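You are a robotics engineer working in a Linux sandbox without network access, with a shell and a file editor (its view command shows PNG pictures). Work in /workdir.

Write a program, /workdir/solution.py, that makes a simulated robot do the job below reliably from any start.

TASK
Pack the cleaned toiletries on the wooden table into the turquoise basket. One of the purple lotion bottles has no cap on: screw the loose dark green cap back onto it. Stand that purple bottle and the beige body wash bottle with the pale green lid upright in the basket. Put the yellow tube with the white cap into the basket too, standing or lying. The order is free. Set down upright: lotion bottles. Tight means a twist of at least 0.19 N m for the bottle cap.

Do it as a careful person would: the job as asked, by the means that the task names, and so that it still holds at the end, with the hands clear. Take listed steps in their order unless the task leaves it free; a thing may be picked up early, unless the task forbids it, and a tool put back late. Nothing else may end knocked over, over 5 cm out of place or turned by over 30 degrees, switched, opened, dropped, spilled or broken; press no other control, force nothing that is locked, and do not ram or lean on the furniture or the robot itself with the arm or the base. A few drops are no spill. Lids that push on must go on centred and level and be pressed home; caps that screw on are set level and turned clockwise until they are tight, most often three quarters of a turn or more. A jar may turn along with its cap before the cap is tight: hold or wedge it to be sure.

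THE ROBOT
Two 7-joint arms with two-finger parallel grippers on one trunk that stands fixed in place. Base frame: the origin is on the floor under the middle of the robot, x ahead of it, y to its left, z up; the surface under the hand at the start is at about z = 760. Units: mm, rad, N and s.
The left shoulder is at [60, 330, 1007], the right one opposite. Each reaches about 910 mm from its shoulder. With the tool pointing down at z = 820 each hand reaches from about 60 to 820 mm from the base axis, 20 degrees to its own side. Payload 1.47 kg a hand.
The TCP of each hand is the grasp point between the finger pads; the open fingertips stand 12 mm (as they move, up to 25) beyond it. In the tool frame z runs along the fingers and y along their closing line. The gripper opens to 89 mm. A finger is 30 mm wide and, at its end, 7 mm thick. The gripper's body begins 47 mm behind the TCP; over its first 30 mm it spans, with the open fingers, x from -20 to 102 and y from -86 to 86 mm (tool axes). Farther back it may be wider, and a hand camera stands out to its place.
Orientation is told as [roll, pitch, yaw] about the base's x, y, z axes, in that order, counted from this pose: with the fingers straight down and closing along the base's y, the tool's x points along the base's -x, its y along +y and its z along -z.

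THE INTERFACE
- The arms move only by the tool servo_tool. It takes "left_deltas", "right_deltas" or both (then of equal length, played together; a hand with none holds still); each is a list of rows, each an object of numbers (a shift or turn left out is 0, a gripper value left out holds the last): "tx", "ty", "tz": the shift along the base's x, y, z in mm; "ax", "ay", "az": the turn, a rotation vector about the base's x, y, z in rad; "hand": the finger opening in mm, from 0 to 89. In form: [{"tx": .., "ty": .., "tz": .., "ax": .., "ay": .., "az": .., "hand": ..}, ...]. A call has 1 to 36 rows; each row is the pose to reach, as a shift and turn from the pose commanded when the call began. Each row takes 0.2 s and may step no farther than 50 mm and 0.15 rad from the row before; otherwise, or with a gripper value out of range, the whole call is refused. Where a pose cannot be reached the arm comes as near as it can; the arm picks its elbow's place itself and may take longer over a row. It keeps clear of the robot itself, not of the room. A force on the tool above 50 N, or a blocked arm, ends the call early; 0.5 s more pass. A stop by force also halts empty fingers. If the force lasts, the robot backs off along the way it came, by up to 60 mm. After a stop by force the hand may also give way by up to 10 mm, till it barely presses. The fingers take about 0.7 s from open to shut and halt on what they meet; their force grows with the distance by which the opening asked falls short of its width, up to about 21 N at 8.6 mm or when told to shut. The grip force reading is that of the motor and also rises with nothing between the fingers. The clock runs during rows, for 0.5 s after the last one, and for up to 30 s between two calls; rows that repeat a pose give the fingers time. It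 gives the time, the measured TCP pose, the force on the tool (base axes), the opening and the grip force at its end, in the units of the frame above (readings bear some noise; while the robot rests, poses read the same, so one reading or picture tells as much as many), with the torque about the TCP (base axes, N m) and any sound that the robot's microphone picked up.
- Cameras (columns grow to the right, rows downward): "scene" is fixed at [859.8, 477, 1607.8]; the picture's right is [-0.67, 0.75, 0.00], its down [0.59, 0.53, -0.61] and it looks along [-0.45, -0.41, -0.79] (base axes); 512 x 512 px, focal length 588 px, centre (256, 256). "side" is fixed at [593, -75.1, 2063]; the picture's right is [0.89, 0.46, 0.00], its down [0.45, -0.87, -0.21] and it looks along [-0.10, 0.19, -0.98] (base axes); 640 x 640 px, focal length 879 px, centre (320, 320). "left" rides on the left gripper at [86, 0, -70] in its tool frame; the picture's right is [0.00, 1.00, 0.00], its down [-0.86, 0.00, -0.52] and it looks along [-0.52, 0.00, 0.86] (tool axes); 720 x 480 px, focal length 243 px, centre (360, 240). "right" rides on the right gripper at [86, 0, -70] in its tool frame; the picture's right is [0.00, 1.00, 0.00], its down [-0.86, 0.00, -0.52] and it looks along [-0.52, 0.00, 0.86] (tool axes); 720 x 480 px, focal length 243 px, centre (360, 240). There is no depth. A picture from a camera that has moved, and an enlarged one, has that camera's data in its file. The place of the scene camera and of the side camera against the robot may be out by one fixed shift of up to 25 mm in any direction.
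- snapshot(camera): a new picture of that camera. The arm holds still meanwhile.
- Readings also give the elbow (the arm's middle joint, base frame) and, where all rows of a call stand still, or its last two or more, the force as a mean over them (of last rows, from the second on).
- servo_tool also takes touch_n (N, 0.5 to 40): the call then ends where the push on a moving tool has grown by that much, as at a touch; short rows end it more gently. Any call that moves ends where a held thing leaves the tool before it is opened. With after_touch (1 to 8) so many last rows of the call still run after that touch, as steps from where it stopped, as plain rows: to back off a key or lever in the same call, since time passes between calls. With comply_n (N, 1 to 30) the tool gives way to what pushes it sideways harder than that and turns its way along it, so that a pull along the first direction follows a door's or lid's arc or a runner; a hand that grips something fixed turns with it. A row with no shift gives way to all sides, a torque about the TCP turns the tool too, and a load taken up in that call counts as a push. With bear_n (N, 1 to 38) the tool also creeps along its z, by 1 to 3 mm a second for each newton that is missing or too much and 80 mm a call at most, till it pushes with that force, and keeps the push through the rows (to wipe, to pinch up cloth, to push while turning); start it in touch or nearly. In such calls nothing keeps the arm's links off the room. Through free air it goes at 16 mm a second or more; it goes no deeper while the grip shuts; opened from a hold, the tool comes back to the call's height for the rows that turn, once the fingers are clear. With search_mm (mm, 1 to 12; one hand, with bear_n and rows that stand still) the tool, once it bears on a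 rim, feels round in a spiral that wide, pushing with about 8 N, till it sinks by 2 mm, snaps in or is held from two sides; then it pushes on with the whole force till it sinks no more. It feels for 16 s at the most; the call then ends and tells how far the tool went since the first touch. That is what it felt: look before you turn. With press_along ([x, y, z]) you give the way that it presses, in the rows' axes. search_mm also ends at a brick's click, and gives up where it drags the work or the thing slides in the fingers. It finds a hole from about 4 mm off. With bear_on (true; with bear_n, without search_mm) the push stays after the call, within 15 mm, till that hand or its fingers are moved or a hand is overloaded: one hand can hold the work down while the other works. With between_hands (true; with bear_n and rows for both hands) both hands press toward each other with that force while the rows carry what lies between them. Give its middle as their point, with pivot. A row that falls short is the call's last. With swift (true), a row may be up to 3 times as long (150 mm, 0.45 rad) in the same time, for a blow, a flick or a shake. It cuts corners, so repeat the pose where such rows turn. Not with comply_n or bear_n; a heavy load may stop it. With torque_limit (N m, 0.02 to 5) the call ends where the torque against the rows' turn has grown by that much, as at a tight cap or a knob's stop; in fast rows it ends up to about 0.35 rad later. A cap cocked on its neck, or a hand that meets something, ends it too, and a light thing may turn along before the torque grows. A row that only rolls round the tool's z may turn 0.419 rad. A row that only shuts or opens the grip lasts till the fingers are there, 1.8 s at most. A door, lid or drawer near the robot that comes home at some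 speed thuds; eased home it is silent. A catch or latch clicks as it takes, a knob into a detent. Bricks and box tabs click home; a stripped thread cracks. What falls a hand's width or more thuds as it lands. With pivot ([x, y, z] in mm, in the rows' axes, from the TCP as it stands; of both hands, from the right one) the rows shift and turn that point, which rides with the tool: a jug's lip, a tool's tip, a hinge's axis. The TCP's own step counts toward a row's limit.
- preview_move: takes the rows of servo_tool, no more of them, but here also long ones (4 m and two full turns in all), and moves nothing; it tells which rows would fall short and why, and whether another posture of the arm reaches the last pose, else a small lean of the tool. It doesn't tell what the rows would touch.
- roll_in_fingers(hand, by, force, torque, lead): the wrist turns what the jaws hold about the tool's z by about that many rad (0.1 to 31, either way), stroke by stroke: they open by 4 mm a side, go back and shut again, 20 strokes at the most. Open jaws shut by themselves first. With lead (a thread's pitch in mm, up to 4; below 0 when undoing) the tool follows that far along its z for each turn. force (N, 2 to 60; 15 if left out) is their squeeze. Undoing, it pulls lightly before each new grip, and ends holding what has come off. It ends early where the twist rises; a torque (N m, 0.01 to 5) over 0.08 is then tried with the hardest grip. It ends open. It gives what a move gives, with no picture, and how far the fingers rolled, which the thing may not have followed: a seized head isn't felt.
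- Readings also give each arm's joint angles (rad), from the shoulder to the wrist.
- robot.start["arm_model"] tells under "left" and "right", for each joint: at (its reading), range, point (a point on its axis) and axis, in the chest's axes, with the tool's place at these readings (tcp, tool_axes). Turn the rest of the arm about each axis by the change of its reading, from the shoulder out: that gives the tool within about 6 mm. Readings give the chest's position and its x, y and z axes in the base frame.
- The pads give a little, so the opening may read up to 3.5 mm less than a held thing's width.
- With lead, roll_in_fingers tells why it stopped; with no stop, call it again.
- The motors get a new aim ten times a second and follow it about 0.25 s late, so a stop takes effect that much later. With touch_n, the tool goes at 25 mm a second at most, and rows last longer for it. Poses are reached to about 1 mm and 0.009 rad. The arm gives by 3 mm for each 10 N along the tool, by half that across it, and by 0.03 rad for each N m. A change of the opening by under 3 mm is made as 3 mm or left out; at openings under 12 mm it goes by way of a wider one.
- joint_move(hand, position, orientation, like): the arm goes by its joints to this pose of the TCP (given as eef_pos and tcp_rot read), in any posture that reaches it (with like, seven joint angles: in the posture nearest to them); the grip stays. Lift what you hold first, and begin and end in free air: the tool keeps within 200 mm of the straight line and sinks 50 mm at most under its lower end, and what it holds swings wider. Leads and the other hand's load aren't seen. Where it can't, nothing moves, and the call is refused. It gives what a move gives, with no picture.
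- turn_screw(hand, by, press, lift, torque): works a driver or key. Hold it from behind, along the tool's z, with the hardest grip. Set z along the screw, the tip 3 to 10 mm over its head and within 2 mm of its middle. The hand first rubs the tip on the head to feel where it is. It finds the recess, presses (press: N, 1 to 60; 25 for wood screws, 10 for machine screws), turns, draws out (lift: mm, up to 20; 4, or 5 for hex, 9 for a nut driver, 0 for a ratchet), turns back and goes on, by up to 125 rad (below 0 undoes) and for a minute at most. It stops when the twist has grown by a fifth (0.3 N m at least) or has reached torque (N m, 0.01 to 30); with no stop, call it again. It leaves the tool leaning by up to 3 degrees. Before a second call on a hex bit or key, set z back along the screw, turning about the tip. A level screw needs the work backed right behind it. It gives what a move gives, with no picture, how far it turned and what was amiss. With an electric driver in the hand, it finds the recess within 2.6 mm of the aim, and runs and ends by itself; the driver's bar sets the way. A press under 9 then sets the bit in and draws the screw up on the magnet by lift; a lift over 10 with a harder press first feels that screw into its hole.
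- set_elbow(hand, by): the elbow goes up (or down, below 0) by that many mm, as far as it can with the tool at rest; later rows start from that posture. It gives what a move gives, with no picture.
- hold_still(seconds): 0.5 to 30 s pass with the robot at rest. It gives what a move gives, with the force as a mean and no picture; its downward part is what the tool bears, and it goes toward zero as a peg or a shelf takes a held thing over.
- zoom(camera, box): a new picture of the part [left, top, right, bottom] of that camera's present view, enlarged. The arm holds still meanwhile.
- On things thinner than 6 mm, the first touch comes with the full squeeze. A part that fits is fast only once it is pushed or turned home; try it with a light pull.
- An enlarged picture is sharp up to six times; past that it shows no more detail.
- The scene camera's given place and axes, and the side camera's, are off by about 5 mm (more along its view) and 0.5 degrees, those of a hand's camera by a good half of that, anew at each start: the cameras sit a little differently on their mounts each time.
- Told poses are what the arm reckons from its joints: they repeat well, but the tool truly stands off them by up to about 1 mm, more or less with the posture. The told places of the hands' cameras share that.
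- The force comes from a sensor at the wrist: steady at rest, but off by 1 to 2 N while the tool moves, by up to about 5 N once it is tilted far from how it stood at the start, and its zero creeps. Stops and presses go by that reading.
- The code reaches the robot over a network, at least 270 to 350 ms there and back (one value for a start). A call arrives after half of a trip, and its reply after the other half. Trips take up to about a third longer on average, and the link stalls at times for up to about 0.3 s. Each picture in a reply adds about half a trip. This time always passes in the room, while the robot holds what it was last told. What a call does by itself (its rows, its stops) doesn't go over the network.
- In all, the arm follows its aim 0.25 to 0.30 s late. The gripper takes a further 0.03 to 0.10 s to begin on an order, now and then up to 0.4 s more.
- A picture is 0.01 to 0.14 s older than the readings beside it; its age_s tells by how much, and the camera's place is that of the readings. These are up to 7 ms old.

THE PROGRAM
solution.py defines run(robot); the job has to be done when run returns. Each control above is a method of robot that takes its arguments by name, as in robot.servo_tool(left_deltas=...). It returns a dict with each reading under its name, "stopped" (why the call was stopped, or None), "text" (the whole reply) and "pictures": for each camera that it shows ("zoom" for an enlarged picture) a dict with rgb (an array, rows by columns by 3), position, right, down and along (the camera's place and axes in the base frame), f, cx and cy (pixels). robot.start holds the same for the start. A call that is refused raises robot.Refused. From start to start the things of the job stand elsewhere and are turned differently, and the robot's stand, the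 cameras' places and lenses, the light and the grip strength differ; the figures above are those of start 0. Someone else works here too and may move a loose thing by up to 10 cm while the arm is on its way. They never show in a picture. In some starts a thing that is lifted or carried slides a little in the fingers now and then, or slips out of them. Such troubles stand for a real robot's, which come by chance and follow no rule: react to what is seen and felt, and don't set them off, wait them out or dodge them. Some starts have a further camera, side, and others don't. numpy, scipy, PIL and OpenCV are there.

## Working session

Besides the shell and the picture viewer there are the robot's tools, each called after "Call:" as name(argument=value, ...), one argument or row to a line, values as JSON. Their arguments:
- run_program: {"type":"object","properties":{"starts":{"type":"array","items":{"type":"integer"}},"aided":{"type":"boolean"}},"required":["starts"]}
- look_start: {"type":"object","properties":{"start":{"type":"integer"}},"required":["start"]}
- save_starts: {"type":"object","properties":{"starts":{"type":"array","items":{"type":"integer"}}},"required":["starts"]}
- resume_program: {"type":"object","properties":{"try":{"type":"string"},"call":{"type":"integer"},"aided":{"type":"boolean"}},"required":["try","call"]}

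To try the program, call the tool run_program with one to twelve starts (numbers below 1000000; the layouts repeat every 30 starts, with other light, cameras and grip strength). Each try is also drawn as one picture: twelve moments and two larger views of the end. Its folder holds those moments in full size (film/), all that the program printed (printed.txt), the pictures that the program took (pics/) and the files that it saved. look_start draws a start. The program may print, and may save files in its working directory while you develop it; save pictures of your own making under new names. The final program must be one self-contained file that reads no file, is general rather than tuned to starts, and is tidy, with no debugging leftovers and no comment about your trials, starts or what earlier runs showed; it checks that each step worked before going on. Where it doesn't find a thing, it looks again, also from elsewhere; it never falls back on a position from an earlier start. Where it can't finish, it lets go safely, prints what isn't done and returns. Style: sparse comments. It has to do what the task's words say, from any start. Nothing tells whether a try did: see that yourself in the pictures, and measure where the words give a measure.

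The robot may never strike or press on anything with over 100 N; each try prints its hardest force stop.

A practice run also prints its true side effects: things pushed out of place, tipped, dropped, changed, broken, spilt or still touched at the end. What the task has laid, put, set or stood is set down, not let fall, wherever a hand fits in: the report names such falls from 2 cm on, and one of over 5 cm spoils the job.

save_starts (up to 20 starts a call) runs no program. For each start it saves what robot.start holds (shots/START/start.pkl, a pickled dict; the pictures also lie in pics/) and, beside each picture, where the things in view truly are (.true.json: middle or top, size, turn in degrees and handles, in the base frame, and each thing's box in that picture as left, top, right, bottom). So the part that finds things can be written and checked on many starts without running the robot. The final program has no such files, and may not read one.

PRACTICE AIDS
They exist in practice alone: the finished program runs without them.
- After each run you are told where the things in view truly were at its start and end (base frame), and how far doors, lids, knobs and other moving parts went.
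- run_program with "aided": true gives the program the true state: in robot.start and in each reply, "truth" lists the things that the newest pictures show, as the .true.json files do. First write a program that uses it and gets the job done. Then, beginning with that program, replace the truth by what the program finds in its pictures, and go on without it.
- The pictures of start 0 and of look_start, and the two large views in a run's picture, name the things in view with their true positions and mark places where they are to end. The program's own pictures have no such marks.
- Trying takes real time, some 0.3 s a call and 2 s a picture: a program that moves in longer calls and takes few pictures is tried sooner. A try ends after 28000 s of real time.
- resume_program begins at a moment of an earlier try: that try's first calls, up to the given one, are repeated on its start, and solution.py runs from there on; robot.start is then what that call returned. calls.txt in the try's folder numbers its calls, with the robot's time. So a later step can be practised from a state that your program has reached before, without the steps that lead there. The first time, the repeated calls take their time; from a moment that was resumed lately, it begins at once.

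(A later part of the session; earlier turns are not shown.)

```bash
cd /workdir && wc -l src/*.py dev/*.py && cat build.sh && cat src/p1_base.py
```

```text
   199 src/p1_base.py
   291 src/p2_vision.py
   352 src/p3_plan.py
   498 src/p4_act.py
    19 dev/acc.py
    11 dev/data.py
    28 dev/fitcol.py
    65 dev/hook.py
    37 dev/kin0.py
    35 dev/lab.py
    75 dev/lib0.py
  1346 dev/main.py
    13 dev/mont.py
    23 dev/shapefit.py
    19 dev/synth.py
     9 dev/truth.py
    28 dev/vt.py
  3048 total
#!/bin/sh
cd /workdir; python - "$@" <<'P'
import glob,sys
s='\n\n'.join(open(f).read() for f in sorted(glob.glob('src/p*.py')))
open('dev/main.py','w').write(s)
if len(sys.argv)>1: open('solution.py','w').write(s+('' if sys.argv[1]=='final' else '\n\n'+open('dev/hook.py').read()))
P
"""Caps the open lotion bottle and packs it, the body wash and the tube into the basket.

Units are mm, rad and N, in the base frame. A thing's place is (x, y, z, yaw). A tool pose is
(x, y, z, heading, tilt): the jaws close level, the camera is on the side of the heading, and
a positive tilt swings the fingers out toward the heading.
"""
import re
from collections import Counter, namedtuple
from itertools import product

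import cv2
import numpy as np
from scipy import ndimage
from scipy.spatial.transform import Rotation

TABLE = 760.0
TALLEST = 195.0
HANDS = ('left', 'right')
SIDE = {'left': 1, 'right': -1}
rad = np.radians


# ---------------------------------------------------------------- geometry

def rot_z(angle):
    c, s = np.cos(angle), np.sin(angle)
    o = np.zeros_like(c)
    return np.stack([c, -s, o, s, c, o, o, o, o + 1], -1).reshape(np.shape(angle) + (3, 3))


def rot_y(angle):
    c, s = np.cos(angle), np.sin(angle)
    o = np.zeros_like(c)
    return np.stack([c, o, s, o, o + 1, o, -s, o, c], -1).reshape(np.shape(angle) + (3, 3))


def wrap(angle, period=2 * np.pi):
    return (angle + period / 2) % period - period / 2


def tool_axes(pose):
    return (rot_z(pose[..., 3]) @ rot_y(-pose[..., 4])) * [1, -1, -1]


def from_tool(pose, points):
    return pose[..., None, :3] + points @ np.swapaxes(tool_axes(pose), -1, -2)


def from_place(place, points):
    return place[..., None, :3] + points @ np.swapaxes(rot_z(place[..., 3]), -1, -2)


def raised(pose, by):
    out = np.array(pose, float) + np.zeros(np.shape(by) + (1,))
    out[..., 2] += by
    return out


# ---------------------------------------------------------------- the arms

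SHOULDER = {hand: np.array([60.0, 330 * SIDE[hand], 1007]) for hand in HANDS}
JOINT_SIGN = {'left': np.array([-1, 1, -1, 1, -1, 1, -1]), 'right': np.ones(7)}
JOINT_MIN = np.array([-3.054, -2.024, -3.054, -0.05, -3.054, -1.658, -3.054])
JOINT_MAX = np.array([3.054, 2.059, 3.054, 3.159, 3.054, 3.106, 3.054])
UPPER_ARM = np.array([52.5, 0, 293])
FOREARM = np.array([-77.5, 0, 342.5])
WRIST = np.array([-76, 0, 246.8])
L1, L2 = np.linalg.norm(UPPER_ARM), np.linalg.norm(FOREARM)


def azimuth(hand, pose):
    return np.arctan2(pose[..., 1] - SHOULDER[hand][1], pose[..., 0] - SHOULDER[hand][0])


def twist(hand, pose):
    """How far the wrist is turned from its middle."""
    return wrap(pose[..., 3] - azimuth(hand, pose))


def reach_left(hand, pose):
    """By how many mm the arm could stretch farther at this pose."""
    along = tool_axes(pose)[..., 2]
    offset = SHOULDER[hand] - pose[..., :3] + WRIST[2] * along
    axial = (offset * along).sum(-1)
    across = np.linalg.norm(offset - axial[..., None] * along, axis=-1)
    return L1 + L2 - np.hypot(axial, across + WRIST[0])


def postures(hand, pose):
    """The joint angles that reach a pose, sampled over the last joint."""
    q7 = np.linspace(-3.04, 3.04, 153)
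    r6 = (tool_axes(pose) * [-1, -1, 1]) @ rot_z(-q7)
    wrist = pose[:3] - r6 @ WRIST - SHOULDER[hand]
    span = np.linalg.norm(wrist, axis=-1)
    bend = (span ** 2 - L1 ** 2 - L2 ** 2) / (2 * L1 * L2)
    q7, r6, wrist, span, bend = (v[abs(bend) < 1] for v in (q7, r6, wrist, span, bend))
    q4 = np.arccos(bend) + np.arctan2(UPPER_ARM[0], UPPER_ARM[2]) - np.arctan2(FOREARM[0], FOREARM[2])
    folded = rot_y(q4) @ FOREARM + UPPER_ARM
    lean = np.arctan2(folded[:, 0], folded[:, 2])
    ray = wrist / span[:, None]
    axial = (ray * r6[:, :, 1]).sum(-1)
    across = r6[:, :, 1] - axial[:, None] * ray
    size = np.linalg.norm(across, axis=-1) + 1e-9
    across /= size[:, None]
    swivel = -axial / np.tan(q4 - lean) / size
    found = []
    for side in (1, -1):
        out = swivel[:, None] * across + side * np.sqrt(np.clip(1 - swivel ** 2, 0, 1))[:, None] * np.cross(ray, across)
        r3 = np.stack([out, np.cross(ray, out), ray], -1) @ rot_y(-lean)
        rest = (r3 @ rot_y(q4)).transpose(0, 2, 1) @ r6
        q5 = np.arctan2(-rest[:, 0, 1], rest[:, 1, 1])
        q6 = wrap(np.arctan2(-rest[:, 2, 0], rest[:, 2, 2]) - 0.7) + 0.7
        for flip in (1, -1):
            q1 = np.arctan2(flip * r3[:, 1, 2], flip * r3[:, 0, 2])
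            q2 = flip * np.arccos(np.clip(r3[:, 2, 2], -1, 1))
            q3 = np.arctan2(flip * r3[:, 2, 1], -flip * r3[:, 2, 0])
            q = np.stack([q1, q2, q3, q4, q5, q6, q7], -1)[abs(swivel) < 1] * JOINT_SIGN[hand]
            found.append(q[((q > JOINT_MIN) & (q < JOINT_MAX)).all(-1)])
    return np.concatenate(found)


def easy_posture(hand, pose):
    """The posture with the elbow up and the joints off their limits, or None."""
    q = postures(hand, pose)
    if not len(q):
        return None
    strain = np.clip(0.5 - np.minimum(q - JOINT_MIN, JOINT_MAX - q), 0, 1)
    return q[np.argmin(q[:, 2] ** 2 + 0.4 * q[:, 4] ** 2 + 12 * (strain ** 2).sum(1))]


def arm_balls(hand, joints):
    """Balls (x, y, z, radius) that cover the arm from the shoulder to the wrist."""
    q = np.asarray(joints) * JOINT_SIGN[hand]
    r3 = rot_z(q[0]) @ rot_y(q[1]) @ rot_z(q[2])
    r4 = r3 @ rot_y(q[3])
    elbow = SHOULDER[hand] + r3 @ UPPER_ARM
    wrist = elbow + r4 @ FOREARM
    upper = [(*c, 68) for c in np.linspace(SHOULDER[hand], elbow, 6)]
    return np.array(upper + [(*(wrist - back * r4[:, 2]), 58) for back in range(0, 350, 45)])


def fingertip(opening):
    return np.interp(opening, [40, 60, 75, 89], [24.5, 21, 17.3, 12])


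def hand_balls(opening):
    """Balls (x, y, z, radius) in the tool frame that cover the gripper and its camera."""
    tip, half = fingertip(opening), opening / 2
    knuckle = [np.interp(opening, [0, 40, 60, 89], v) for v in ([44, 62, 70, 79], [-45, -54, -60, -73])]
    finger = [(x, half + 3.5, tip - back, 3.5) for x in (-12.5, 0, 12.5) for back in (3.5, 14, 25, 36)]
    finger += [(0, half + 7, tip - back, 7.5) for back in (18, 30)]
    finger += [(0, y, z, 10) for y, z in np.linspace([half + 12, tip - 46], knuckle, 4)]
    finger += [(0, knuckle[0] - 14, knuckle[1] - 16, 14), (0, 22, -88, 31), (0, 14, -120, 38), (0, 14, -160, 40)]
    finger += [(x, y, -59, 12) for x in (-12, 12) for y in (13, 40)]
    finger += [(-47, 10, z, 13) for z in (-94, -111)]
    middle = [(94, 0, -84, 23), (65, 0, -107, 14), (0, 0, -210, 48), (0, 0, -255, 52)]
    return np.array(finger + [(x, -y, z, r) for x, y, z, r in finger] + middle)


def hand_at(pose, opening):
    balls = hand_balls(opening)
    return from_tool(pose, balls[:, :3]), balls[:, 3]


# ---------------------------------------------------------------- the things

def solid(squareness, rings):
    """Surface points of a solid given by rings of (height, half length, half width)."""
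    t = np.linspace(0, 2 * np.pi, 24, endpoint=False)
    unit = np.stack([np.cos(t), np.sin(t)], -1)
    unit = np.sign(unit) * abs(unit) ** (2 / squareness)
    return np.concatenate([np.c_[unit * (a, b), np.full(len(t), z)] for z, a, b in rings])


def laid(points, middle, height, slope=0.0):
    """The points of a standing solid, laid on its flat side with its top toward +x."""
    return (points[:, [2, 0, 1]] - [middle, 0, 0]) @ rot_y(-slope).T + [0, 0, height]


# parts: (colour, points), drawn in this order; posts: (x, half length, half width, corner, top)
Shape = namedtuple('Shape', 'parts posts period')
FLASK = solid(3.2, [(0, 29.5, 18.5), (131, 30.5, 19), (138, 27, 18.5), (144, 14, 13)])
NECK = solid(2, [(144, 12, 12), (160, 12, 12)])
CAP = solid(2, [(0, 16, 16), (30, 16, 16)])
WASH = solid(2.4, [(0, 31, 16.5), (25, 35.5, 19.5), (55, 37, 19.5), (85, 35.5, 18.5), (115, 31, 18)])
LID = solid(2.4, [(115, 31, 18), (144, 23.5, 15.5)])
TUBE = solid(2, [(0, 7, 2), (8, 15, 7), (20, 19, 10), (50, 21, 14), (90, 20.5, 17), (113.5, 18.5, 17.5)])
TUBE_CAP = solid(2, [(113.5, 18, 18), (135.5, 18, 18)])
SHAPES = {
    'basket': Shape([('turquoise', solid(8, [(0, 107, 68), (72, 131, 92), (79, 131, 92)]))], [], np.pi),
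    'open': Shape([('purple', FLASK), ('purple', NECK)], [(0, 30.5, 19, 9, 142), (0, 12, 12, 12, 160)], np.pi),
    'capped': Shape([('purple', FLASK), ('green', CAP + [0, 0, 145])],
                    [(0, 30.5, 19, 9, 142), (0, 16, 16, 16, 175)], np.pi),
    'cap': Shape([('green', CAP)], [(0, 16, 16, 16, 30)], 0),
    'wash': Shape([('beige', WASH), ('green', LID)], [(0, 37.7, 20, 18, 115), (0, 29, 17.5, 16, 144)], np.pi),
    'tube': Shape([('yellow', laid(TUBE, 62.5, 14, rad(5))), ('white', laid(TUBE_CAP, 62.5, 14, rad(5)))],
                  [(-6, 56.5, 21, 19, 24), (25, 48, 20, 6, 38)], 2 * np.pi),
}
RIM, BASKET_FLOOR = 80.0, 4.0
```

```bash
cd /workdir && cat src/p3_plan.py
```

```text
# ---------------------------------------------------------------- planning

Thing = namedtuple('Thing', 'kind place')
# take, hold: the tool pose in the thing's frame before and after the jaws shut; dragged: it stays low
Grasp = namedtuple('Grasp', 'take hold width opening dragged cost')
Pick = namedtuple('Pick', 'hand grasp pose column cost')
Plan = namedtuple('Plan', 'pick place path retreat cost')
RELEASE = 11.0
HOLD_HEIGHT, HOLD_OPENING = 102.0, 68.0


def points_of(kind):
    return np.concatenate([points for _, points in SHAPES[kind].parts])


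def hull_of(kind):
    return points_of(kind)[::2]


def combined(a, b):
    return np.hypot(np.maximum(a, 0), np.maximum(b, 0)) + np.minimum(np.maximum(a, b), 0)


def box_gap(x, y, a, b, corner):
    return combined(abs(x) - a + corner, abs(y) - b + corner) - corner


def thing_gap(kind, place, points):
    """The points' distance from a thing, taken as solid down to the table."""
    x, y, z = np.moveaxis(((points - place[..., None, :3]) @ rot_z(place[..., 3])).astype(np.float32), -1, 0)
    if kind == 'basket':
        outside = box_gap(x, y, 131, 92, 28)
        wall = 12 + 0.2 * np.clip(RIM - z, 0, RIM)
        return combined(np.maximum(outside, -wall - outside), z - RIM)
    return np.min([combined(box_gap(x - at, y, a, b, corner), z - top)
                   for at, a, b, corner, top in SHAPES[kind].posts], 0)


def pose_at(place, local):
    shift = (rot_z(place[..., 3]) @ local[..., :3, None])[..., 0]
    heading = place[..., 3:] + local[..., 3:4]
    return np.concatenate([place[..., :3] + shift, heading, local[..., 4:] + 0 * heading], -1)


def place_under(pose, local):
    yaw = pose[3] - local[3]
    return np.r_[pose[:3] - rot_z(yaw) @ local[:3], yaw]


def local_pose(place, pose):
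    return np.r_[(pose[:3] - place[:3]) @ rot_z(place[3]), pose[3] - place[3], pose[4]]


def load_points(kind, grasp):
    return (hull_of(kind) - grasp.hold[:3]) @ tool_axes(grasp.hold)


def penalty(value, least, plenty):
    return np.where(value < least, np.inf, 8 * (np.maximum(plenty - value, 0) / (plenty - least)) ** 2)


def seated(kind, along, heading, tilt, opening, lowest=0.0):
    """The lowest pose at which the open hand sits over this part of a thing without touching it."""
    back = 8 * np.sin(tilt)
    pose = np.array([along - back * np.cos(heading), -back * np.sin(heading), 0, heading, tilt])
    centres, radii = hand_at(pose, 40)
    pose[2] = max(lowest, (np.where(radii < 8, 3.5, 12) + radii - centres[:, 2]).max())
    centres, radii = hand_at(raised(pose, np.arange(0, 80.0)), opening)
    palm = hand_balls(opening)[:, 2] < -40
    clear = (thing_gap(kind, np.zeros(4), centres) - radii)[:, palm].min(1) > 9
    return raised(pose, clear.argmax())


def grasps_of(kind):
    found = []
    if kind == 'cap':
        for heading, opening in product(rad(np.arange(0, 360, 30)), (58, 46)):
            pose = np.array([0, 0, 32, heading, 0])
            found.append(Grasp(pose, pose, 32, opening, False, 2 * (opening < 50)))
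    elif kind == 'tube':
        for heading, tilt in product((0, np.pi), rad(np.arange(-60, 61, 12))):
            for (along, cost), opening in product(((14, 0), (-2, 1), (30, 2), (-16, 3)), (66, 54)):
                pose = seated(kind, along, heading, tilt, opening)
                found.append(Grasp(pose, pose, 42, opening, False, cost + 2 * (opening < 60) + 2 * tilt ** 2))
            for along, skew in product((-44, -30, 0, 42), rad([0, -12, 12, -24, 24])):
                take, hold = (seated(kind, along, heading + turn, tilt, 70) for turn in (skew, 0))
                found.append(Grasp(take, hold, 40, 58 + 45 * abs(skew), True, 6 + 40 * skew ** 2 + 2 * tilt ** 2))
    else:
        sides = [(0, 39, 0), (np.pi, 39, 0)] + [(turn, 61, 4) for turn in rad([90, 270]) if kind != 'wash']
        for (heading, width, cost), tilt, spare in product(sides, rad(np.arange(-45, 46, 15)), (26, 14)):
            pose = seated(kind, 0, heading, tilt, width + spare, 100)
            found.append(Grasp(pose, pose, width, width + spare, False, cost + 2 * (spare < 20) + 4 * tilt ** 2))
    return found


def way_up(hand, pose, opening):
    """Poses from this one up to free air, drawn in where the arm is too short to go straight up."""
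    centres, radii = hand_at(pose, opening)
    height = max(TABLE + TALLEST + 70 - (centres[:, 2] - radii).min(), 20)
    inward = -np.r_[np.cos(azimuth(hand, pose)), np.sin(azimuth(hand, pose)), 0, 0, 0]
    options = raised(pose, np.linspace(0, height, int(height / 12) + 2))[:, None] + np.arange(0, 240, 3)[:, None] * inward
    fits = reach_left(hand, options) >= min(reach_left(hand, pose), 18) - 0.01
    return options[np.arange(len(options)), fits.argmax(1)]


def swept(plan, kind):
    """Balls that cover what the arm and its load pass through in a plan."""
    hand, grasp, pose = plan.pick[:3]
    balls = [arm_balls(hand, easy_posture(hand, pose))]
    for at in (pose, *plan.path[::4], plan.path[-1]):
        load = from_tool(at, load_points(kind, grasp)[::5])
        balls += [np.column_stack(hand_at(at, grasp.opening))[::2], np.c_[load, np.full(len(load), 6)]]
    balls = np.concatenate(balls)
    balls = balls[balls[:, 2] - balls[:, 3] < TABLE + TALLEST]
    return balls[:, :3], balls[:, 3]


def shift_between(old, new):
    """How far a thing has moved, with its turn counted at about half its length."""
    shape = SHAPES[old.kind]
    turn = wrap(new.place[3] - old.place[3], shape.period) if shape.period else 0
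    return np.hypot(*(new.place - old.place)[:2]) + abs(turn) * shape.parts[0][1][:, 0].max() / 2


def spread(xs, ys, yaws, z):
    return np.stack(np.meshgrid(xs, ys, z, yaws, indexing='ij'), -1).reshape(-1, 4).astype(float)


class Scene:
    """Where everything is, and the motions that keep clear of it."""

    def __init__(self):
        self.things = {}
        self.table = self.edge = self.clutter = self.heights = None
        self.least = 6.0
        self.grasps = {}

    def set_room(self, table, heights):
        self.table, self.heights = table, heights
        self.edge = ndimage.distance_transform_edt(table) * CELL
        layers = [(top, ndimage.distance_transform_edt(heights < top) * CELL - CELL)
                  for top in np.unique(heights[heights > 0])]
        self.clutter = np.array([np.min([np.full(table.shape, 99)] + [combined(flat, z - top) for top, flat in layers], 0)
                                 for z in range(0, 300, 6)], np.float32)

    @staticmethod
    def cells(points):
        index = np.rint((points[..., :2] - GRID[0, 0, :2]) / CELL).astype(int)
        return np.clip(index[..., 0], 0, GRID.shape[0] - 1), np.clip(index[..., 1], 0, GRID.shape[1] - 1)

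    def gap(self, points, radii=0.0, without=()):
        """The least distance of each set of balls from everything on the table."""
        level = np.clip((points[..., 2] - TABLE) // 6, 0, len(self.clutter) - 1).astype(int)
        gaps = self.clutter[(level, *self.cells(points))]
        for name, thing in self.things.items():
            if name not in without:
                gaps = np.minimum(gaps, thing_gap(thing.kind, thing.place, points))
        return (gaps - radii).min(-1)

    def arm_gap(self, hand, pose, without):
        joints = easy_posture(hand, pose)
        if joints is None:
            return -np.inf
        balls = arm_balls(hand, joints)[3:]
        return min(self.gap(balls[:, :3], balls[:, 3], without), (balls[:, 2] - balls[:, 3]).min() - TABLE)

    def grasps_of(self, kind):
        if kind not in self.grasps:
            self.grasps[kind] = grasps_of(kind)
        return self.grasps[kind]

    def over_basket(self, places):
        if 'basket' not in self.things:
            return False
        basket = self.things['basket'].place
        x, y, _ = ((places[..., :3] - basket[:3]) @ rot_z(basket[3])).T
        return box_gap(x, y, 112, 73, 10) < 0

    def hand_cost(self, hand, poses, openings, without, most_twist=2.6):
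        """How awkward or tight these poses are; infinite where the hand cannot be."""
        turned = abs(twist(hand, poses))
        cost = penalty(reach_left(hand, poses), 3, 45) + np.where(turned > most_twist, np.inf, 0.35 * turned ** 2)
        some = np.isfinite(cost)
        if some.any():
            gaps = np.min([self.gap(*hand_at(poses[some], opening), without) for opening in openings], 0)
            cost[some] += penalty(gaps, self.least, self.least + 12)
        return cost

    def column(self, hand, pose, opening, without):
        """The way from a pose up to free air, or None if it is not clear."""
        way = way_up(hand, pose, opening)
        if reach_left(hand, way).min() < 0 or self.gap(*hand_at(way, opening), without).min() < min(self.least, 3):
            return None
        return way if min(self.arm_gap(hand, way[k], without) for k in (0, len(way) // 2, -1)) > self.least else None

    def carry(self, hand, start, end, kind, grasp, without):
        """The lowest way that takes a held thing from start to end, or None."""
        load = load_points(kind, grasp)
        turn = twist(hand, end) - twist(hand, start)
        length = np.hypot(*(end - start)[:2]) + 100 * abs(turn) + 150 * abs(end[4] - start[4])
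        t = np.linspace(0, 1, int(length / 12) + 2)
        way = start + t[:, None] * (end - start)
        way[:, 3] = azimuth(hand, way) + twist(hand, start) + t * turn
        way[:, 3] += start[3] - way[0, 3]

        def room(poses):
            held = from_tool(poses, load)
            gaps = np.minimum(self.gap(held, 0, without), self.gap(*hand_at(poses, grasp.width), without))
            return gaps, held[..., 2].min(-1) - TABLE

        ends = room(way[[0, -1]])[0] - 1
        needed = np.minimum(np.minimum(ends[0] + 0.1 * t * length, ends[1] + 0.1 * (1 - t) * length), self.least + 12)
        lifts = np.array([5.0]) if grasp.dragged else np.arange(16.0, 240, 14)
        gaps, above = room(raised(way[:, None], lifts))
        clear = (gaps >= needed[:, None]) & (above >= min(lifts[0] - 4, 11))
        if not clear.any(1).all():
            return None
        lift = ndimage.maximum_filter1d(lifts[clear.argmax(1)], 5, mode='nearest')
        way = raised(way, np.minimum(np.maximum.accumulate(lift), np.maximum.accumulate(lift[::-1])[::-1]))
        if reach_left(hand, way).min() < 3 or min(self.arm_gap(hand, pose, without) for pose in way[::4]) < self.least:
            return None
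        return way

    def picks(self, name, without=(), most=14):
        """The best ways for either hand to take a thing."""
        thing, found = self.things[name], []
        for hand in HANDS:
            options = []
            for grasp in self.grasps_of(thing.kind):
                pose = pose_at(thing.place, grasp.take)
                cost = self.hand_cost(hand, pose[None], (grasp.opening, grasp.width), (name, *without))[0]
                if np.isfinite(cost):
                    options.append(Pick(hand, grasp, pose, None, cost + grasp.cost))
            kept, count = set(), 0
            for pick in sorted(options, key=lambda pick: pick.cost):
                key = (*pick.grasp.take.round(1), pick.grasp.dragged)
                column = None if key in kept else self.column(hand, pick.pose, pick.grasp.opening, (name, *without))
                if column is not None:
                    found.append(pick._replace(column=column))
                    kept.add(key)
                    count += 1
                    if count == most:
                        break
        return found

    def put_cost(self, name, hand, grasp, places, without=()):
        return self.hand_cost(hand, pose_at(places, grasp.hold), (grasp.width + RELEASE,), (name, *without))

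    def transfer(self, name, picks, places, costs, without=(), tries=60):
        """The best pick and place, with the way between them, or None."""
        if not len(picks) or not len(places):
            return None
        kind, without = upright(self.things[name].kind), (name, *without)
        total = np.array([pick.cost + costs + self.put_cost(name, pick.hand, pick.grasp, places, without)
                          + 0.4 * abs(twist(pick.hand, pose_at(places, pick.grasp.hold)) - twist(pick.hand, pick.pose))
                          for pick in picks])
        for _ in range(tries):
            i, j = np.unravel_index(total.argmin(), total.shape)
            if not np.isfinite(total[i, j]):
                break
            pick, end = picks[i], pose_at(places[j], picks[i].grasp.hold)
            path = self.carry(pick.hand, pick.pose, end, kind, pick.grasp, without)
            retreat = None if path is None else self.column(pick.hand, end, pick.grasp.width + RELEASE, without)
            if retreat is not None:
                return Plan(pick, places[j], path, retreat, total[i, j])
            near = np.hypot(*(places - places[j])[:, :2].T) < 25
            total[i, near & (abs(wrap(places[:, 3] - places[j, 3])) < 0.6)] = np.inf
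            total[i] += 0.4
        return None

    def floor_places(self, kind, step, turn, without):
        """Places on the basket's floor, and how clear each is of the walls and of what is packed."""
        basket = self.things['basket'].place
        local = spread(np.arange(-84, 85, step), np.arange(-48, 49, step),
                       np.arange(0, SHAPES[kind].period - 0.01, rad(turn)), BASKET_FLOOR)
        places = np.c_[from_place(basket, local[:, :3]), local[:, 3] + basket[3]]
        gaps = self.gap(from_place(places, hull_of(kind)), 0, without)
        return places[gaps >= self.least - 1], gaps[gaps >= self.least - 1]

    def basket_places(self, name, later):
        """Places in the basket that leave room for so many more bottles, and their costs."""
        kind = upright(self.things[name].kind)
        places, gaps = self.floor_places(kind, 6, 15, (name,))
        costs = penalty(gaps, self.least - 1, 18)
        if later and len(places):
            slots, slot_gaps = self.floor_places('wash', 12, 30, (name,))
            reachable = np.max([reach_left(hand, raised(pose_at(slots, grasp.hold), 100))
                                for hand in HANDS for grasp in self.grasps_of('wash')[::2] if abs(grasp.hold[4]) < 0.6], 0)
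            slots, slot_gaps = slots[reachable > 10], slot_gaps[reachable > 10]
            outlines = from_place(slots, hull_of('wash')[24:36]).reshape(-1, 3) * [1, 1, 0] + [0, 0, TABLE]
            beside, apart = (thing_gap(k, at, outlines).reshape(len(at), len(slots), -1).min(-1)
                             for k, at in ((kind, places), ('wash', slots)))
            room = np.zeros(len(places))
            for margin in range(2, 21, 2):
                free = ((beside >= margin) & (slot_gaps >= margin)).astype(np.float32)
                if later > 1:
                    free = free * (free @ (apart >= margin + 8).astype(np.float32))
                room[free.any(1)] = margin
            costs = costs + 1.5 * penalty(room, self.least - 1, 20)
        return places[np.isfinite(costs)], costs[np.isfinite(costs)]

    def table_places(self, name, without=()):
        """Open places on the table, and their costs."""
        thing = self.things[name]
        kind = upright(thing.kind)
        places = spread(np.arange(330, 860, 30), np.arange(-330, 331, 30),
                        thing.place[3] + np.arange(0, SHAPES[kind].period - 0.01, rad(22.5)), TABLE)
        outlines = from_place(places, hull_of(kind)[::3])
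        costs = (penalty(self.gap(outlines, 0, (name, *without)), 14, 50) / 2 + np.where(self.over_basket(places), np.inf, 0)
                 + penalty(self.edge[self.cells(outlines)].min(1), 30, 70) + 0.012 * np.hypot(*(places - thing.place)[:, :2].T))
        return places[np.isfinite(costs)], costs[np.isfinite(costs)]

    def packing_cost(self, name, places, later, without=()):
        """How hard it is to pack the thing from each of these places."""
        targets, target_costs = self.basket_places(name, later)
        options = [((target_costs + self.put_cost(name, hand, grasp, targets, without)).min(initial=np.inf) + grasp.cost, hand, grasp)
                   for hand in HANDS for grasp in self.grasps_of(upright(self.things[name].kind))
                   if not grasp.dragged and grasp.opening > grasp.width + 20]
        best = np.full(len(places), np.inf)
        for cost, hand, grasp in sorted(options, key=lambda option: option[0])[:10]:
            poses = pose_at(places, grasp.take)
            lifted = penalty(reach_left(hand, raised(poses, 60)), 3, 30)
            best = np.minimum(best, cost + lifted + self.hand_cost(hand, poses, (grasp.opening,), (name, *without)))
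        return best

    def holding(self, hand, places):
        """The side grips that steady a bottle under the other hand: their poses and costs."""
        found = []
        for heading in (0, np.pi):
            poses = pose_at(places, np.array([8 * np.cos(heading), 0, HOLD_HEIGHT, heading, rad(-70)]))
            aside = abs(wrap(twist(hand, poses) - np.pi))
            cost = self.hand_cost(hand, poses, (HOLD_OPENING,), ('bottle',), np.pi) + np.where(aside > 0.9, np.inf, 2 * aside ** 2)
            behind = poses[:, :3] - np.linspace(180, 420, 5)[:, None, None] * tool_axes(poses)[..., 2] * [1, 1, 0.7]
            cost += penalty(self.gap(behind.swapaxes(0, 1), 85, ('bottle',)), 0, 25)
            found.append((poses, cost + penalty(np.hypot(*(poses[:, :3] - SHOULDER[hand])[:, :2].T), 520, 620)))
        return found

    def capping_cost(self, hand, places):
        """How hard it is for this hand to screw the cap on at these places while the other one holds."""
        above = pose_at(places, np.array([0, 0, 250, 0, 0]))
        sweep = self.gap(above[:, None, :3] + [0, 0, 0], 100, ('bottle', 'cap'))
        from_cap = np.hypot(*(places - self.things['cap'].place)[:, :2].T)
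        holding = np.min([cost for _, cost in self.holding(other(hand), places)], 0)
        return holding + penalty(reach_left(hand, above), 12, 70) + penalty(sweep, 0, 20) + penalty(from_cap, 70, 130)


def other(hand):
    return HANDS[hand == 'left']


def upright(kind):
    return kind.removesuffix(' lying')
```

```bash
cd /workdir && cat src/p4_act.py
```

```text
# ---------------------------------------------------------------- moving

class Trouble(Exception):
    """A step did not work out; the job goes on from a fresh look."""


class Arms:
    """The robot's controls in terms of tool poses."""

    def __init__(self, robot):
        self.robot, self.reading = robot, dict(robot.start)

    def call(self, control, **arguments):
        try:
            reply = getattr(self.robot, control)(**arguments)
        except self.robot.Refused as refusal:
            raise Trouble(f'{control} was refused: {refusal}') from None
        self.reading.update(reply)
        return reply

    def axes(self, hand):
        return Rotation.from_euler('xyz', self.reading[hand + '_tcp_rot']).as_matrix() * [-1, 1, -1]

    def pose(self, hand):
        _, closing, along = self.axes(hand).T
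        heading = np.arctan2(closing[0], -closing[1])
        tilt = np.arctan2(along[0] * np.cos(heading) + along[1] * np.sin(heading), -along[2])
        return np.r_[self.reading[hand + '_eef_pos'], heading, tilt]

    def opening(self, hand):
        return self.reading[hand + '_opening']

    def rows(self, hand, way):
        shifts = way[:, :3] - self.reading[hand + '_eef_pos']
        turns = Rotation.from_matrix(tool_axes(way) @ self.axes(hand).T).as_rotvec()
        return {hand + '_deltas': [dict(zip(('tx', 'ty', 'tz', 'ax', 'ay', 'az'), map(float, row)))
                                   for row in np.c_[shifts, turns]]}

    def paced(self, hand, way, stride):
        way = np.vstack([self.pose(hand), way])
        way[:, 3] = np.unwrap(way[:, 3])
        steps = np.diff(way, axis=0)
        sizes = np.maximum(np.linalg.norm(steps[:, :3], axis=1) / stride, np.hypot(*steps[:, 3:].T) / 0.1)
        marks = np.r_[0, np.cumsum(sizes + 1e-6)]
        times = np.linspace(0, marks[-1], int(marks[-1]) + 2)[1:]
        return np.stack([np.interp(times, marks, column) for column in way.T], -1)

    def can_follow(self, hand, way):
        way = self.paced(hand, way, 20)
        way = way[np.linspace(0, len(way) - 1, min(len(way), 36)).astype(int)]
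        return 'short' not in self.call('preview_move', **self.rows(hand, way))['text']

    def follow(self, hand, way, stride=22.0, **options):
        """Moves along these poses; tells why it stopped early, if it did."""
        way = self.paced(hand, way, stride)
        for first in range(0, len(way), 28):
            stopped = self.call('servo_tool', **self.rows(hand, way[first:first + 28]), **options)['stopped']
            if stopped:
                return stopped
        return None

    def go(self, hand, way, stride=22.0, **options):
        stopped = self.follow(hand, way, stride, **options)
        if stopped or np.linalg.norm((self.pose(hand) - np.atleast_2d(way)[-1])[:3]) > 8:
            raise Trouble(f'the {hand} hand did not get there: {stopped or "out of reach"}')

    def grip(self, hand, opening):
        if abs(self.opening(hand) - opening) > 2:
            self.call('servo_tool', **{hand + '_deltas': [{'hand': float(opening)}] * 2})
        return self.opening(hand)

    def travel(self, hand, pose):
        """Goes from free air to free air by the joints."""
        here = self.pose(hand)
        if np.linalg.norm((here - pose)[:3]) < 40 and abs(wrap(here - pose)[3:]).max() < 0.3:
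            return self.go(hand, pose)
        joints = easy_posture(hand, pose)
        orientation = Rotation.from_matrix(tool_axes(pose) * [-1, 1, -1]).as_euler('xyz')
        arguments = dict(hand=hand, position=pose[:3].tolist(), orientation=orientation.tolist(),
                         like=None if joints is None else joints.tolist())
        try:
            self.call('joint_move', **arguments)
        except Trouble:
            if pose is REST[hand]:
                raise
            self.travel(hand, REST[hand])
            self.call('joint_move', **arguments)
        if np.linalg.norm((self.pose(hand) - pose)[:3]) > 8:
            raise Trouble(f'the {hand} hand did not get there')

    def rest(self, hand):
        if np.linalg.norm((self.pose(hand) - REST[hand])[:3]) > 10:
            self.travel(hand, REST[hand])


def mirrored(hand, x, y, z, heading, tilt):
    return np.array([x, y * SIDE[hand], z, rad(heading) * SIDE[hand], rad(tilt)])


REST = {hand: mirrored(hand, 330, 400, 1130, -35, 55) for hand in HANDS}
LOOKOUTS = [[(720, 170, 1075, -12, 38), (480, 130, 1080, 80, 0)],
            [(640, 380, 1090, -50, 30), (360, 160, 1110, -10, 25)],
            [(660, 20, 1070, 30, 12), (330, 330, 1090, 40, 10)]]


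# ---------------------------------------------------------------- the job

SURE = 0.33
TWIST = 0.28
ON_RIM, SEATED, TIGHT = 192.0, 179.5, 176.2


class Job:
    def __init__(self, robot):
        self.arms, self.scene = Arms(robot), Scene()
        tables = colour_tables()
        self.eyes = {hand: Eye(tables) for hand in HANDS}
        self.kinds = {'basket': 'basket', 'bottle': 'open', 'wash': 'wash', 'tube': 'tube', 'cap': 'cap'}
        self.held = {}
        self.tight = False

    # ------------------------------------------------------------ looking

    def look(self, hand):
        arms = self.arms
        view = View(arms.call('snapshot', camera=hand)['pictures'][hand], self.eyes[hand], arms.pose(hand))
        view.hide_fingers(arms.opening(hand))
        far = other(hand)
        for ball in np.r_[arm_balls(far, arms.reading[far + '_joint angles']),
                          np.column_stack(hand_at(arms.pose(far), arms.opening(far)))]:
            view.paint(view.usable, swollen(ball[None, :3], 0.9 * ball[3] + 1), 0)
        for holder, (name, grasp) in self.held.items():
            load = load_points(self.kinds[name], grasp)
            view.paint(view.usable, from_tool(arms.pose(holder), swollen(load, 4)), 0)
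        return view

    def settled(self, name, views, kind, place):
        """The thing at this place, standing on the table or on the basket's floor, fitted to the views."""
        inside = name != 'basket' and self.scene.over_basket(place)
        place = np.r_[place[:2], TABLE + BASKET_FLOOR * inside, place[3]]
        return Thing(kind, refine(views, SHAPES[kind], place, 4))

    def find(self, name, views, region):
        kind, scene = self.kinds[name], self.scene
        if kind == 'capped':
            region = region & (ndimage.maximum_filter(scene.heights, 9) == 0)
        found = [(score, stance, place) for stance in (kind, kind + ' lying') if stance in SHAPES
                 for score, place in search(views, SHAPES[stance], region)
                 if score > SURE and not (stance == 'open' and has_cap(views, place))]
        return self.settled(name, views, *max(found, key=lambda item: item[0])[1:]) if found else None

    def survey(self):
        """Finds every thing afresh, from more places as long as one is missing."""
        scene, views = self.scene, []
        for hand in HANDS:
            self.arms.rest(hand)
            self.arms.grip(hand, 89)
        for lookouts in LOOKOUTS:
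            for hand in HANDS:
                for pose in [mirrored(hand, *lookout) for lookout in lookouts] + [REST[hand]]:
                    self.arms.travel(hand, pose)
                    views.append(self.look(hand))
                self.eyes[hand].calibrate([view for view in views if view.eye is self.eyes[hand]], self.arms.opening(hand))
            table, scene.things = table_top(views), {}
            for name in self.kinds:
                thing = self.find(name, views, table)
                if thing:
                    scene.things[name] = thing
            if len(scene.things) == len(self.kinds):
                break
        known = [from_place(thing.place, points_of(thing.kind)) for thing in scene.things.values()]
        scene.set_room(table, clutter_heights(views, table, known))

    def observe(self, hand, *watched):
        """Takes a picture and brings the things in it up to date; tells whether any has moved."""
        view, scene, moved = self.look(hand), self.scene, False
        for name, old in list(scene.things.items()):
            if name in [held for held, _ in self.held.values()]:
                continue
            shape = SHAPES[old.kind]
            seen, bare = exposure(view, shape, old.place)
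            if seen < 0.4 or (name not in watched and bare < 0.25):
                continue
            new = self.settled(name, [view], *old)
            if likeness([view], shape, new.place)[0] < SURE or exposure(view, shape, new.place)[1] > 0.2:
                if bare < 0.25:
                    continue
                near = np.hypot(*np.moveaxis(GRID - old.place[:3], -1, 0)[:2]) < 170
                new = self.find(name, [view], scene.table & near)
                if not new:
                    raise Trouble(f'the {name} is not where it was')
            scene.things[name] = new
            moved |= new.kind != old.kind or shift_between(old, new) > 6
        return moved

    # ------------------------------------------------------------ taking and putting

    def rise(self, hand):
        pose = self.arms.pose(hand)
        if pose[2] < TABLE + TALLEST + 70 or pose[4] < -0.5:
            self.arms.follow(hand, way_up(hand, pose, self.arms.opening(hand)))

    def approach(self, name, pick):
        """Brings the open hand round the thing, looking on the way; False if something has moved meanwhile."""
        arms, (hand, grasp, _, column, _) = self.arms, pick
        arms.grip(hand, grasp.opening)
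        arms.travel(hand, column[-1])
        if self.observe(hand, name):
            return False
        top = points_of(self.scene.things[name].kind)[:, 2].max() + self.scene.things[name].place[2]
        hover = min(np.searchsorted(column[:, 2], top + 50), len(column) - 1)
        for way, options in ((column[hover:], {}), (column[:hover + 1], {'touch_n': 4})):
            target = pose_at(self.scene.things[name].place, grasp.take)
            change = np.r_[(target - pick.pose)[:3], wrap(target[3] - pick.pose[3]), 0]
            stopped = arms.follow(hand, way[::-1] + change, **options)
            if self.observe(hand, name):
                self.rise(hand)
                return False
            if stopped or np.linalg.norm((arms.pose(hand) - way[0] - change)[:3]) > 7:
                raise Trouble(f'the {hand} hand did not get round the {name}')
        return True

    def take(self, name, planner, plan):
        """Grips the thing; gives the plan that holds by then, or None if none is left."""
        for _ in range(4):
            self.arms.rest(other(plan.pick.hand))
            if self.approach(name, plan.pick):
                break
            plan = planner()
            if not plan:
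                return None
        else:
            raise Trouble(f'the {name} keeps moving')
        hand, grasp = plan.pick[:2]
        if abs(self.arms.grip(hand, 0) - grasp.width) > 8:
            self.arms.grip(hand, grasp.opening)
            raise Trouble(f'the fingers did not shut on the {name} as they should')
        self.held[hand] = name, grasp
        return plan

    def carry(self, hand, way, stride=18.0, **options):
        """Moves with the load; tells whether the move was stopped."""
        stopped = self.arms.follow(hand, way, stride, **options)
        name, grasp = self.held[hand]
        if self.arms.opening(hand) < grasp.width - 14 or 'leave' in (stopped or '') or 'left the' in (stopped or ''):
            del self.held[hand]
            raise Trouble(f'the {name} slipped out of the fingers')
        return stopped

    def holding(self, hand):
        return Pick(hand, self.held[hand][1], self.arms.pose(hand), None, 0.0)

    def set_down(self, hand, place):
        """Lowers the load until it stands, and lets go."""
        name, grasp = self.held[hand]
        end = pose_at(place, grasp.hold)
        if not self.carry(hand, raised(end, min(7, self.arms.pose(hand)[2] - end[2])), 5, touch_n=4):
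            self.carry(hand, raised(end, -8), 1.5, touch_n=2.5)
        if self.arms.pose(hand)[2] > end[2] + 22:
            self.carry(hand, raised(self.arms.pose(hand), 25))
            raise Trouble(f'something is in the way under the {name}')
        self.arms.grip(hand, self.arms.opening(hand) + RELEASE + 1)
        del self.held[hand]
        self.scene.things[name] = Thing(self.kinds[name], place)

    def deliver(self, name, plan, places):
        hand = plan.pick.hand
        for _ in range(4):
            start = self.arms.pose(hand)
            if self.carry(hand, np.r_[start[:2], plan.path[0, 2], start[3:]], 10) or self.carry(hand, plan.path[1:]):
                raise Trouble(f'the {name} met something on the way')
            if not self.observe(hand, 'basket'):
                break
            plan = self.scene.transfer(name, [self.holding(hand)], *places())
            if not plan:
                raise Trouble(f'no place is left for the {name}')
        self.set_down(hand, plan.place)
        self.arms.follow(hand, plan.retreat[1:], 12)
        self.observe(hand, name)

    def move(self, name, places, firm=False, worst=np.inf):
        """Takes a thing to the best of the places that places() gives; False if there is no way."""
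        def planner():
            picks = [pick for pick in self.scene.picks(name) if not (firm and pick.grasp.dragged)]
            plan = self.scene.transfer(name, picks, *places()) if picks else None
            return plan if plan and plan.cost < worst else None

        plan = planner()
        if not plan:
            return False
        plan = self.take(name, planner, plan)
        if plan:
            self.deliver(name, plan, places)
        return True

    def let_go(self):
        """Sets down what is still held and takes the hands up."""
        for hand in sorted(HANDS, key=lambda hand: -self.arms.pose(hand)[2]):
            if hand in self.held:
                name = self.held[hand][0]
                plan = self.scene.transfer(name, [self.holding(hand)], *self.scene.table_places(name))
                if plan:
                    self.carry(hand, plan.path)
                if hand in self.held:
                    self.carry(hand, raised(self.arms.pose(hand), -300), 5, touch_n=3)
                    del self.held[hand]
            if self.arms.reading[hand + '_grasp_force'] > 5:
                self.arms.grip(hand, min(self.arms.opening(hand) + 16, 89))
            self.rise(hand)

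    # ------------------------------------------------------------ packing

    def packed(self, name):
        thing = self.scene.things.get(name)
        return bool(thing) and thing.kind == self.kinds[name] and self.scene.over_basket(thing.place)

    def clear_way(self, name, planner):
        """Moves aside a thing of the job that blocks what planner(without) would do."""
        scene = self.scene
        loose = [n for n in scene.things if n not in (name, 'basket') and not self.packed(n)]
        for without in [(n,) for n in loose] + [tuple(loose)] * (len(loose) > 1):
            plan = planner(without)
            if not plan:
                continue
            centres, radii = swept(plan, self.kinds[name])
            for blocker in without:
                kind, place = scene.things[blocker]

                def aside():
                    places, costs = scene.table_places(blocker)
                    gaps = (thing_gap(upright(kind), places, centres) - radii).min(-1)
                    return places, costs + penalty(gaps, 20, 50) + np.minimum(self.onward_cost(blocker, places), 30) / 2

                if (thing_gap(kind, place, centres) - radii).min() < 20 and self.move(blocker, aside):
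                    return True
        return False

    def still_to_pack(self, name):
        return sum(n != name and not self.packed(n) for n in ('wash', 'bottle'))

    def onward_cost(self, name, places, without=()):
        """How hard the thing's next step would be from these places."""
        if name == 'cap':
            return penalty(reach_left('right', pose_at(places, np.array([0, 0, 250, 0, 0]))), 20, 90)
        if name == 'bottle' and 'cap' in self.scene.things:
            return self.scene.capping_cost('right', places)
        return self.scene.packing_cost(name, places, self.still_to_pack(name), without)

    def staging(self, name, without=()):
        places, costs = self.scene.table_places(name, without)
        here = self.scene.things[name]
        same = (np.hypot(*(places - here.place)[:, :2].T) < 35) & (abs(wrap(places[:, 3] - here.place[3])) < 0.3)
        return places, costs + self.onward_cost(name, places, without) + np.where(same & (here.kind == self.kinds[name]), np.inf, 0)

    def pack(self, name):
        """One step toward having the thing in the basket: straight in, by way of the table, or clearing the way."""
        scene = self.scene

        def basket():
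            return scene.basket_places(name, self.still_to_pack(name))

        def unblocked(without):
            picks = scene.picks(name, without)
            return (scene.transfer(name, [pick for pick in picks if not pick.grasp.dragged], *basket(), without)
                    or picks and scene.transfer(name, picks, *self.staging(name, without), without))

        for scene.least in (6.0, 2.5):
            if (self.move(name, basket, firm=True) or self.move(name, lambda: self.staging(name))
                    or self.clear_way(name, unblocked)):
                return
        raise Trouble(f'found no way to pack the {name}')

    # ------------------------------------------------------------ capping

    def cap_plan(self, without=()):
        picks = self.scene.picks('cap', without)
        if not picks:
            return None
        pick = min(picks, key=lambda pick: pick.cost + 20 * (pick.hand == 'left'))
        return Plan(pick, None, pick.column, None, pick.cost)

    def cap(self):
        """One step toward a tight cap: moving the bottle to where both hands have room, or screwing."""
        scene = self.scene
        scene.least = 6.0
        plan = self.cap_plan()
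        if not plan:
            if not self.clear_way('cap', self.cap_plan):
                raise Trouble('found no way to take the cap')
            return
        hand, bottle = plan.pick.hand, scene.things['bottle']

        def stations(without=()):
            places, costs = scene.table_places('bottle', without)
            return places, costs + 2 * scene.capping_cost(hand, places)

        here = scene.capping_cost(hand, bottle.place[None])[0] if bottle.kind == 'open' else np.inf
        if here > 5 and here > stations()[1].min(initial=np.inf) / 2 + 1 and self.move('bottle', stations):
            return
        if not np.isfinite(here):
            if not self.clear_way('bottle', lambda without: scene.transfer(
                    'bottle', scene.picks('bottle', without), *stations(without), without)):
                raise Trouble('found no place to cap the bottle')
            return
        plan = self.take('cap', self.cap_plan, plan)
        if plan:
            self.screw(plan.pick.hand)

    def steady_bottle(self, hand):
        scene = self.scene
        for _ in range(3):
            options = []
            for poses, costs in scene.holding(hand, scene.things['bottle'].place[None]):
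                column = scene.column(hand, poses[0], HOLD_OPENING, ('bottle', 'cap')) if np.isfinite(costs[0]) else None
                if column is not None:
                    local = local_pose(scene.things['bottle'].place, poses[0])
                    options.append(Pick(hand, Grasp(local, local, 38, HOLD_OPENING, False, 0), poses[0], column, costs[0]))
            if not options:
                break
            pick = min(options, key=lambda pick: pick.cost)
            if self.approach('bottle', pick):
                if abs(self.arms.grip(hand, 0) - 37) > 5:
                    break
                return pick
        raise Trouble('could not take hold of the bottle')

    def screw(self, hand):
        arms, scene = self.arms, self.scene
        height = TABLE + ON_RIM + 55
        waiting = mirrored(hand, 430, 330, height, 0, 0)
        pose = arms.pose(hand)
        waiting[3] = pose[3]
        self.carry(hand, raised(pose, 15), 8)
        self.carry(hand, np.array([np.r_[pose[:2], height, pose[3:]], waiting]))
        holder = self.steady_bottle(other(hand))

        held, place = arms.pose(holder.hand), scene.things['bottle'].place
        across = tool_axes(held)[:, 1]
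        neck = place[:3] + across * ((held[:3] - place[:3]) @ across)
        above = np.r_[neck[:2], height, azimuth(hand, neck), 0]
        above[3] += np.clip(twist(hand, pose), -1.5, 1.5)
        self.carry(hand, np.linspace(waiting, np.r_[above[:3], pose[3] + wrap(above[3] - pose[3]), 0], 8))
        self.observe(hand)
        self.carry(hand, np.r_[neck[:2], TABLE + ON_RIM + 12, above[3:]], 10, touch_n=4)
        self.carry(hand, np.r_[neck[:2], TABLE + SEATED - 4, above[3:]], 1.5, touch_n=2.5)
        arms.call('servo_tool', **{hand + '_deltas': [{}] * 5}, bear_n=8, search_mm=5)
        if arms.pose(hand)[2] > TABLE + SEATED + 4:
            raise Trouble('the cap did not go onto the neck')
        del self.held[hand]
        rolled = 0.0
        for _ in range(3):
            reply = arms.call('roll_in_fingers', hand=hand, by=7.0, force=20, torque=TWIST, lead=3)
            rolled += abs(float(re.search(r'rolled: *(-?[\d.]+)', reply['text']).group(1)))
            if reply['stopped']:
                break
        self.tight = 'torque' in (reply['stopped'] or '') and rolled > 3
        self.kinds['bottle'] = 'capped'
        del self.kinds['cap'], scene.things['cap']
        scene.things['bottle'] = Thing('capped', np.r_[arms.pose(hand)[:2], TABLE, place_under(held, holder.grasp.hold)[3]])
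        self.rise(hand)
        arms.grip(holder.hand, HOLD_OPENING)
        arms.rest(hand)
        self.rise(holder.hand)

    # ------------------------------------------------------------ the whole

    def left_to_do(self):
        steps = {'tube': not self.packed('tube'), 'wash': not self.packed('wash'),
                 'cap': not self.tight, 'bottle': not self.packed('bottle')}
        return [step for step, open_ in steps.items() if open_]

    def work(self):
        tries, checked = Counter(), False
        for _ in range(40):
            try:
                if not checked and (not self.scene.things or not self.left_to_do()):
                    self.let_go()
                    self.survey()
                    checked = True
                things = self.scene.things
                steps = [step for step in self.left_to_do() if tries[step] < 7 and step in things and 'basket' in things
                         and (step != 'cap' or 'bottle' in things)]
                if not steps:
                    return
                tries[steps[0]] += 1
                checked = False
                self.cap() if steps[0] == 'cap' else self.pack(steps[0])
            except Trouble as trouble:
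                print('Looking again:', trouble)
                self.let_go()
                self.scene.things, checked = {}, False


def run(robot):
    job = Job(robot)
    job.work()
    left = job.left_to_do()
    print('Not done: ' + ', '.join(left) if left else 'All is packed, and the cap is tight.')
```

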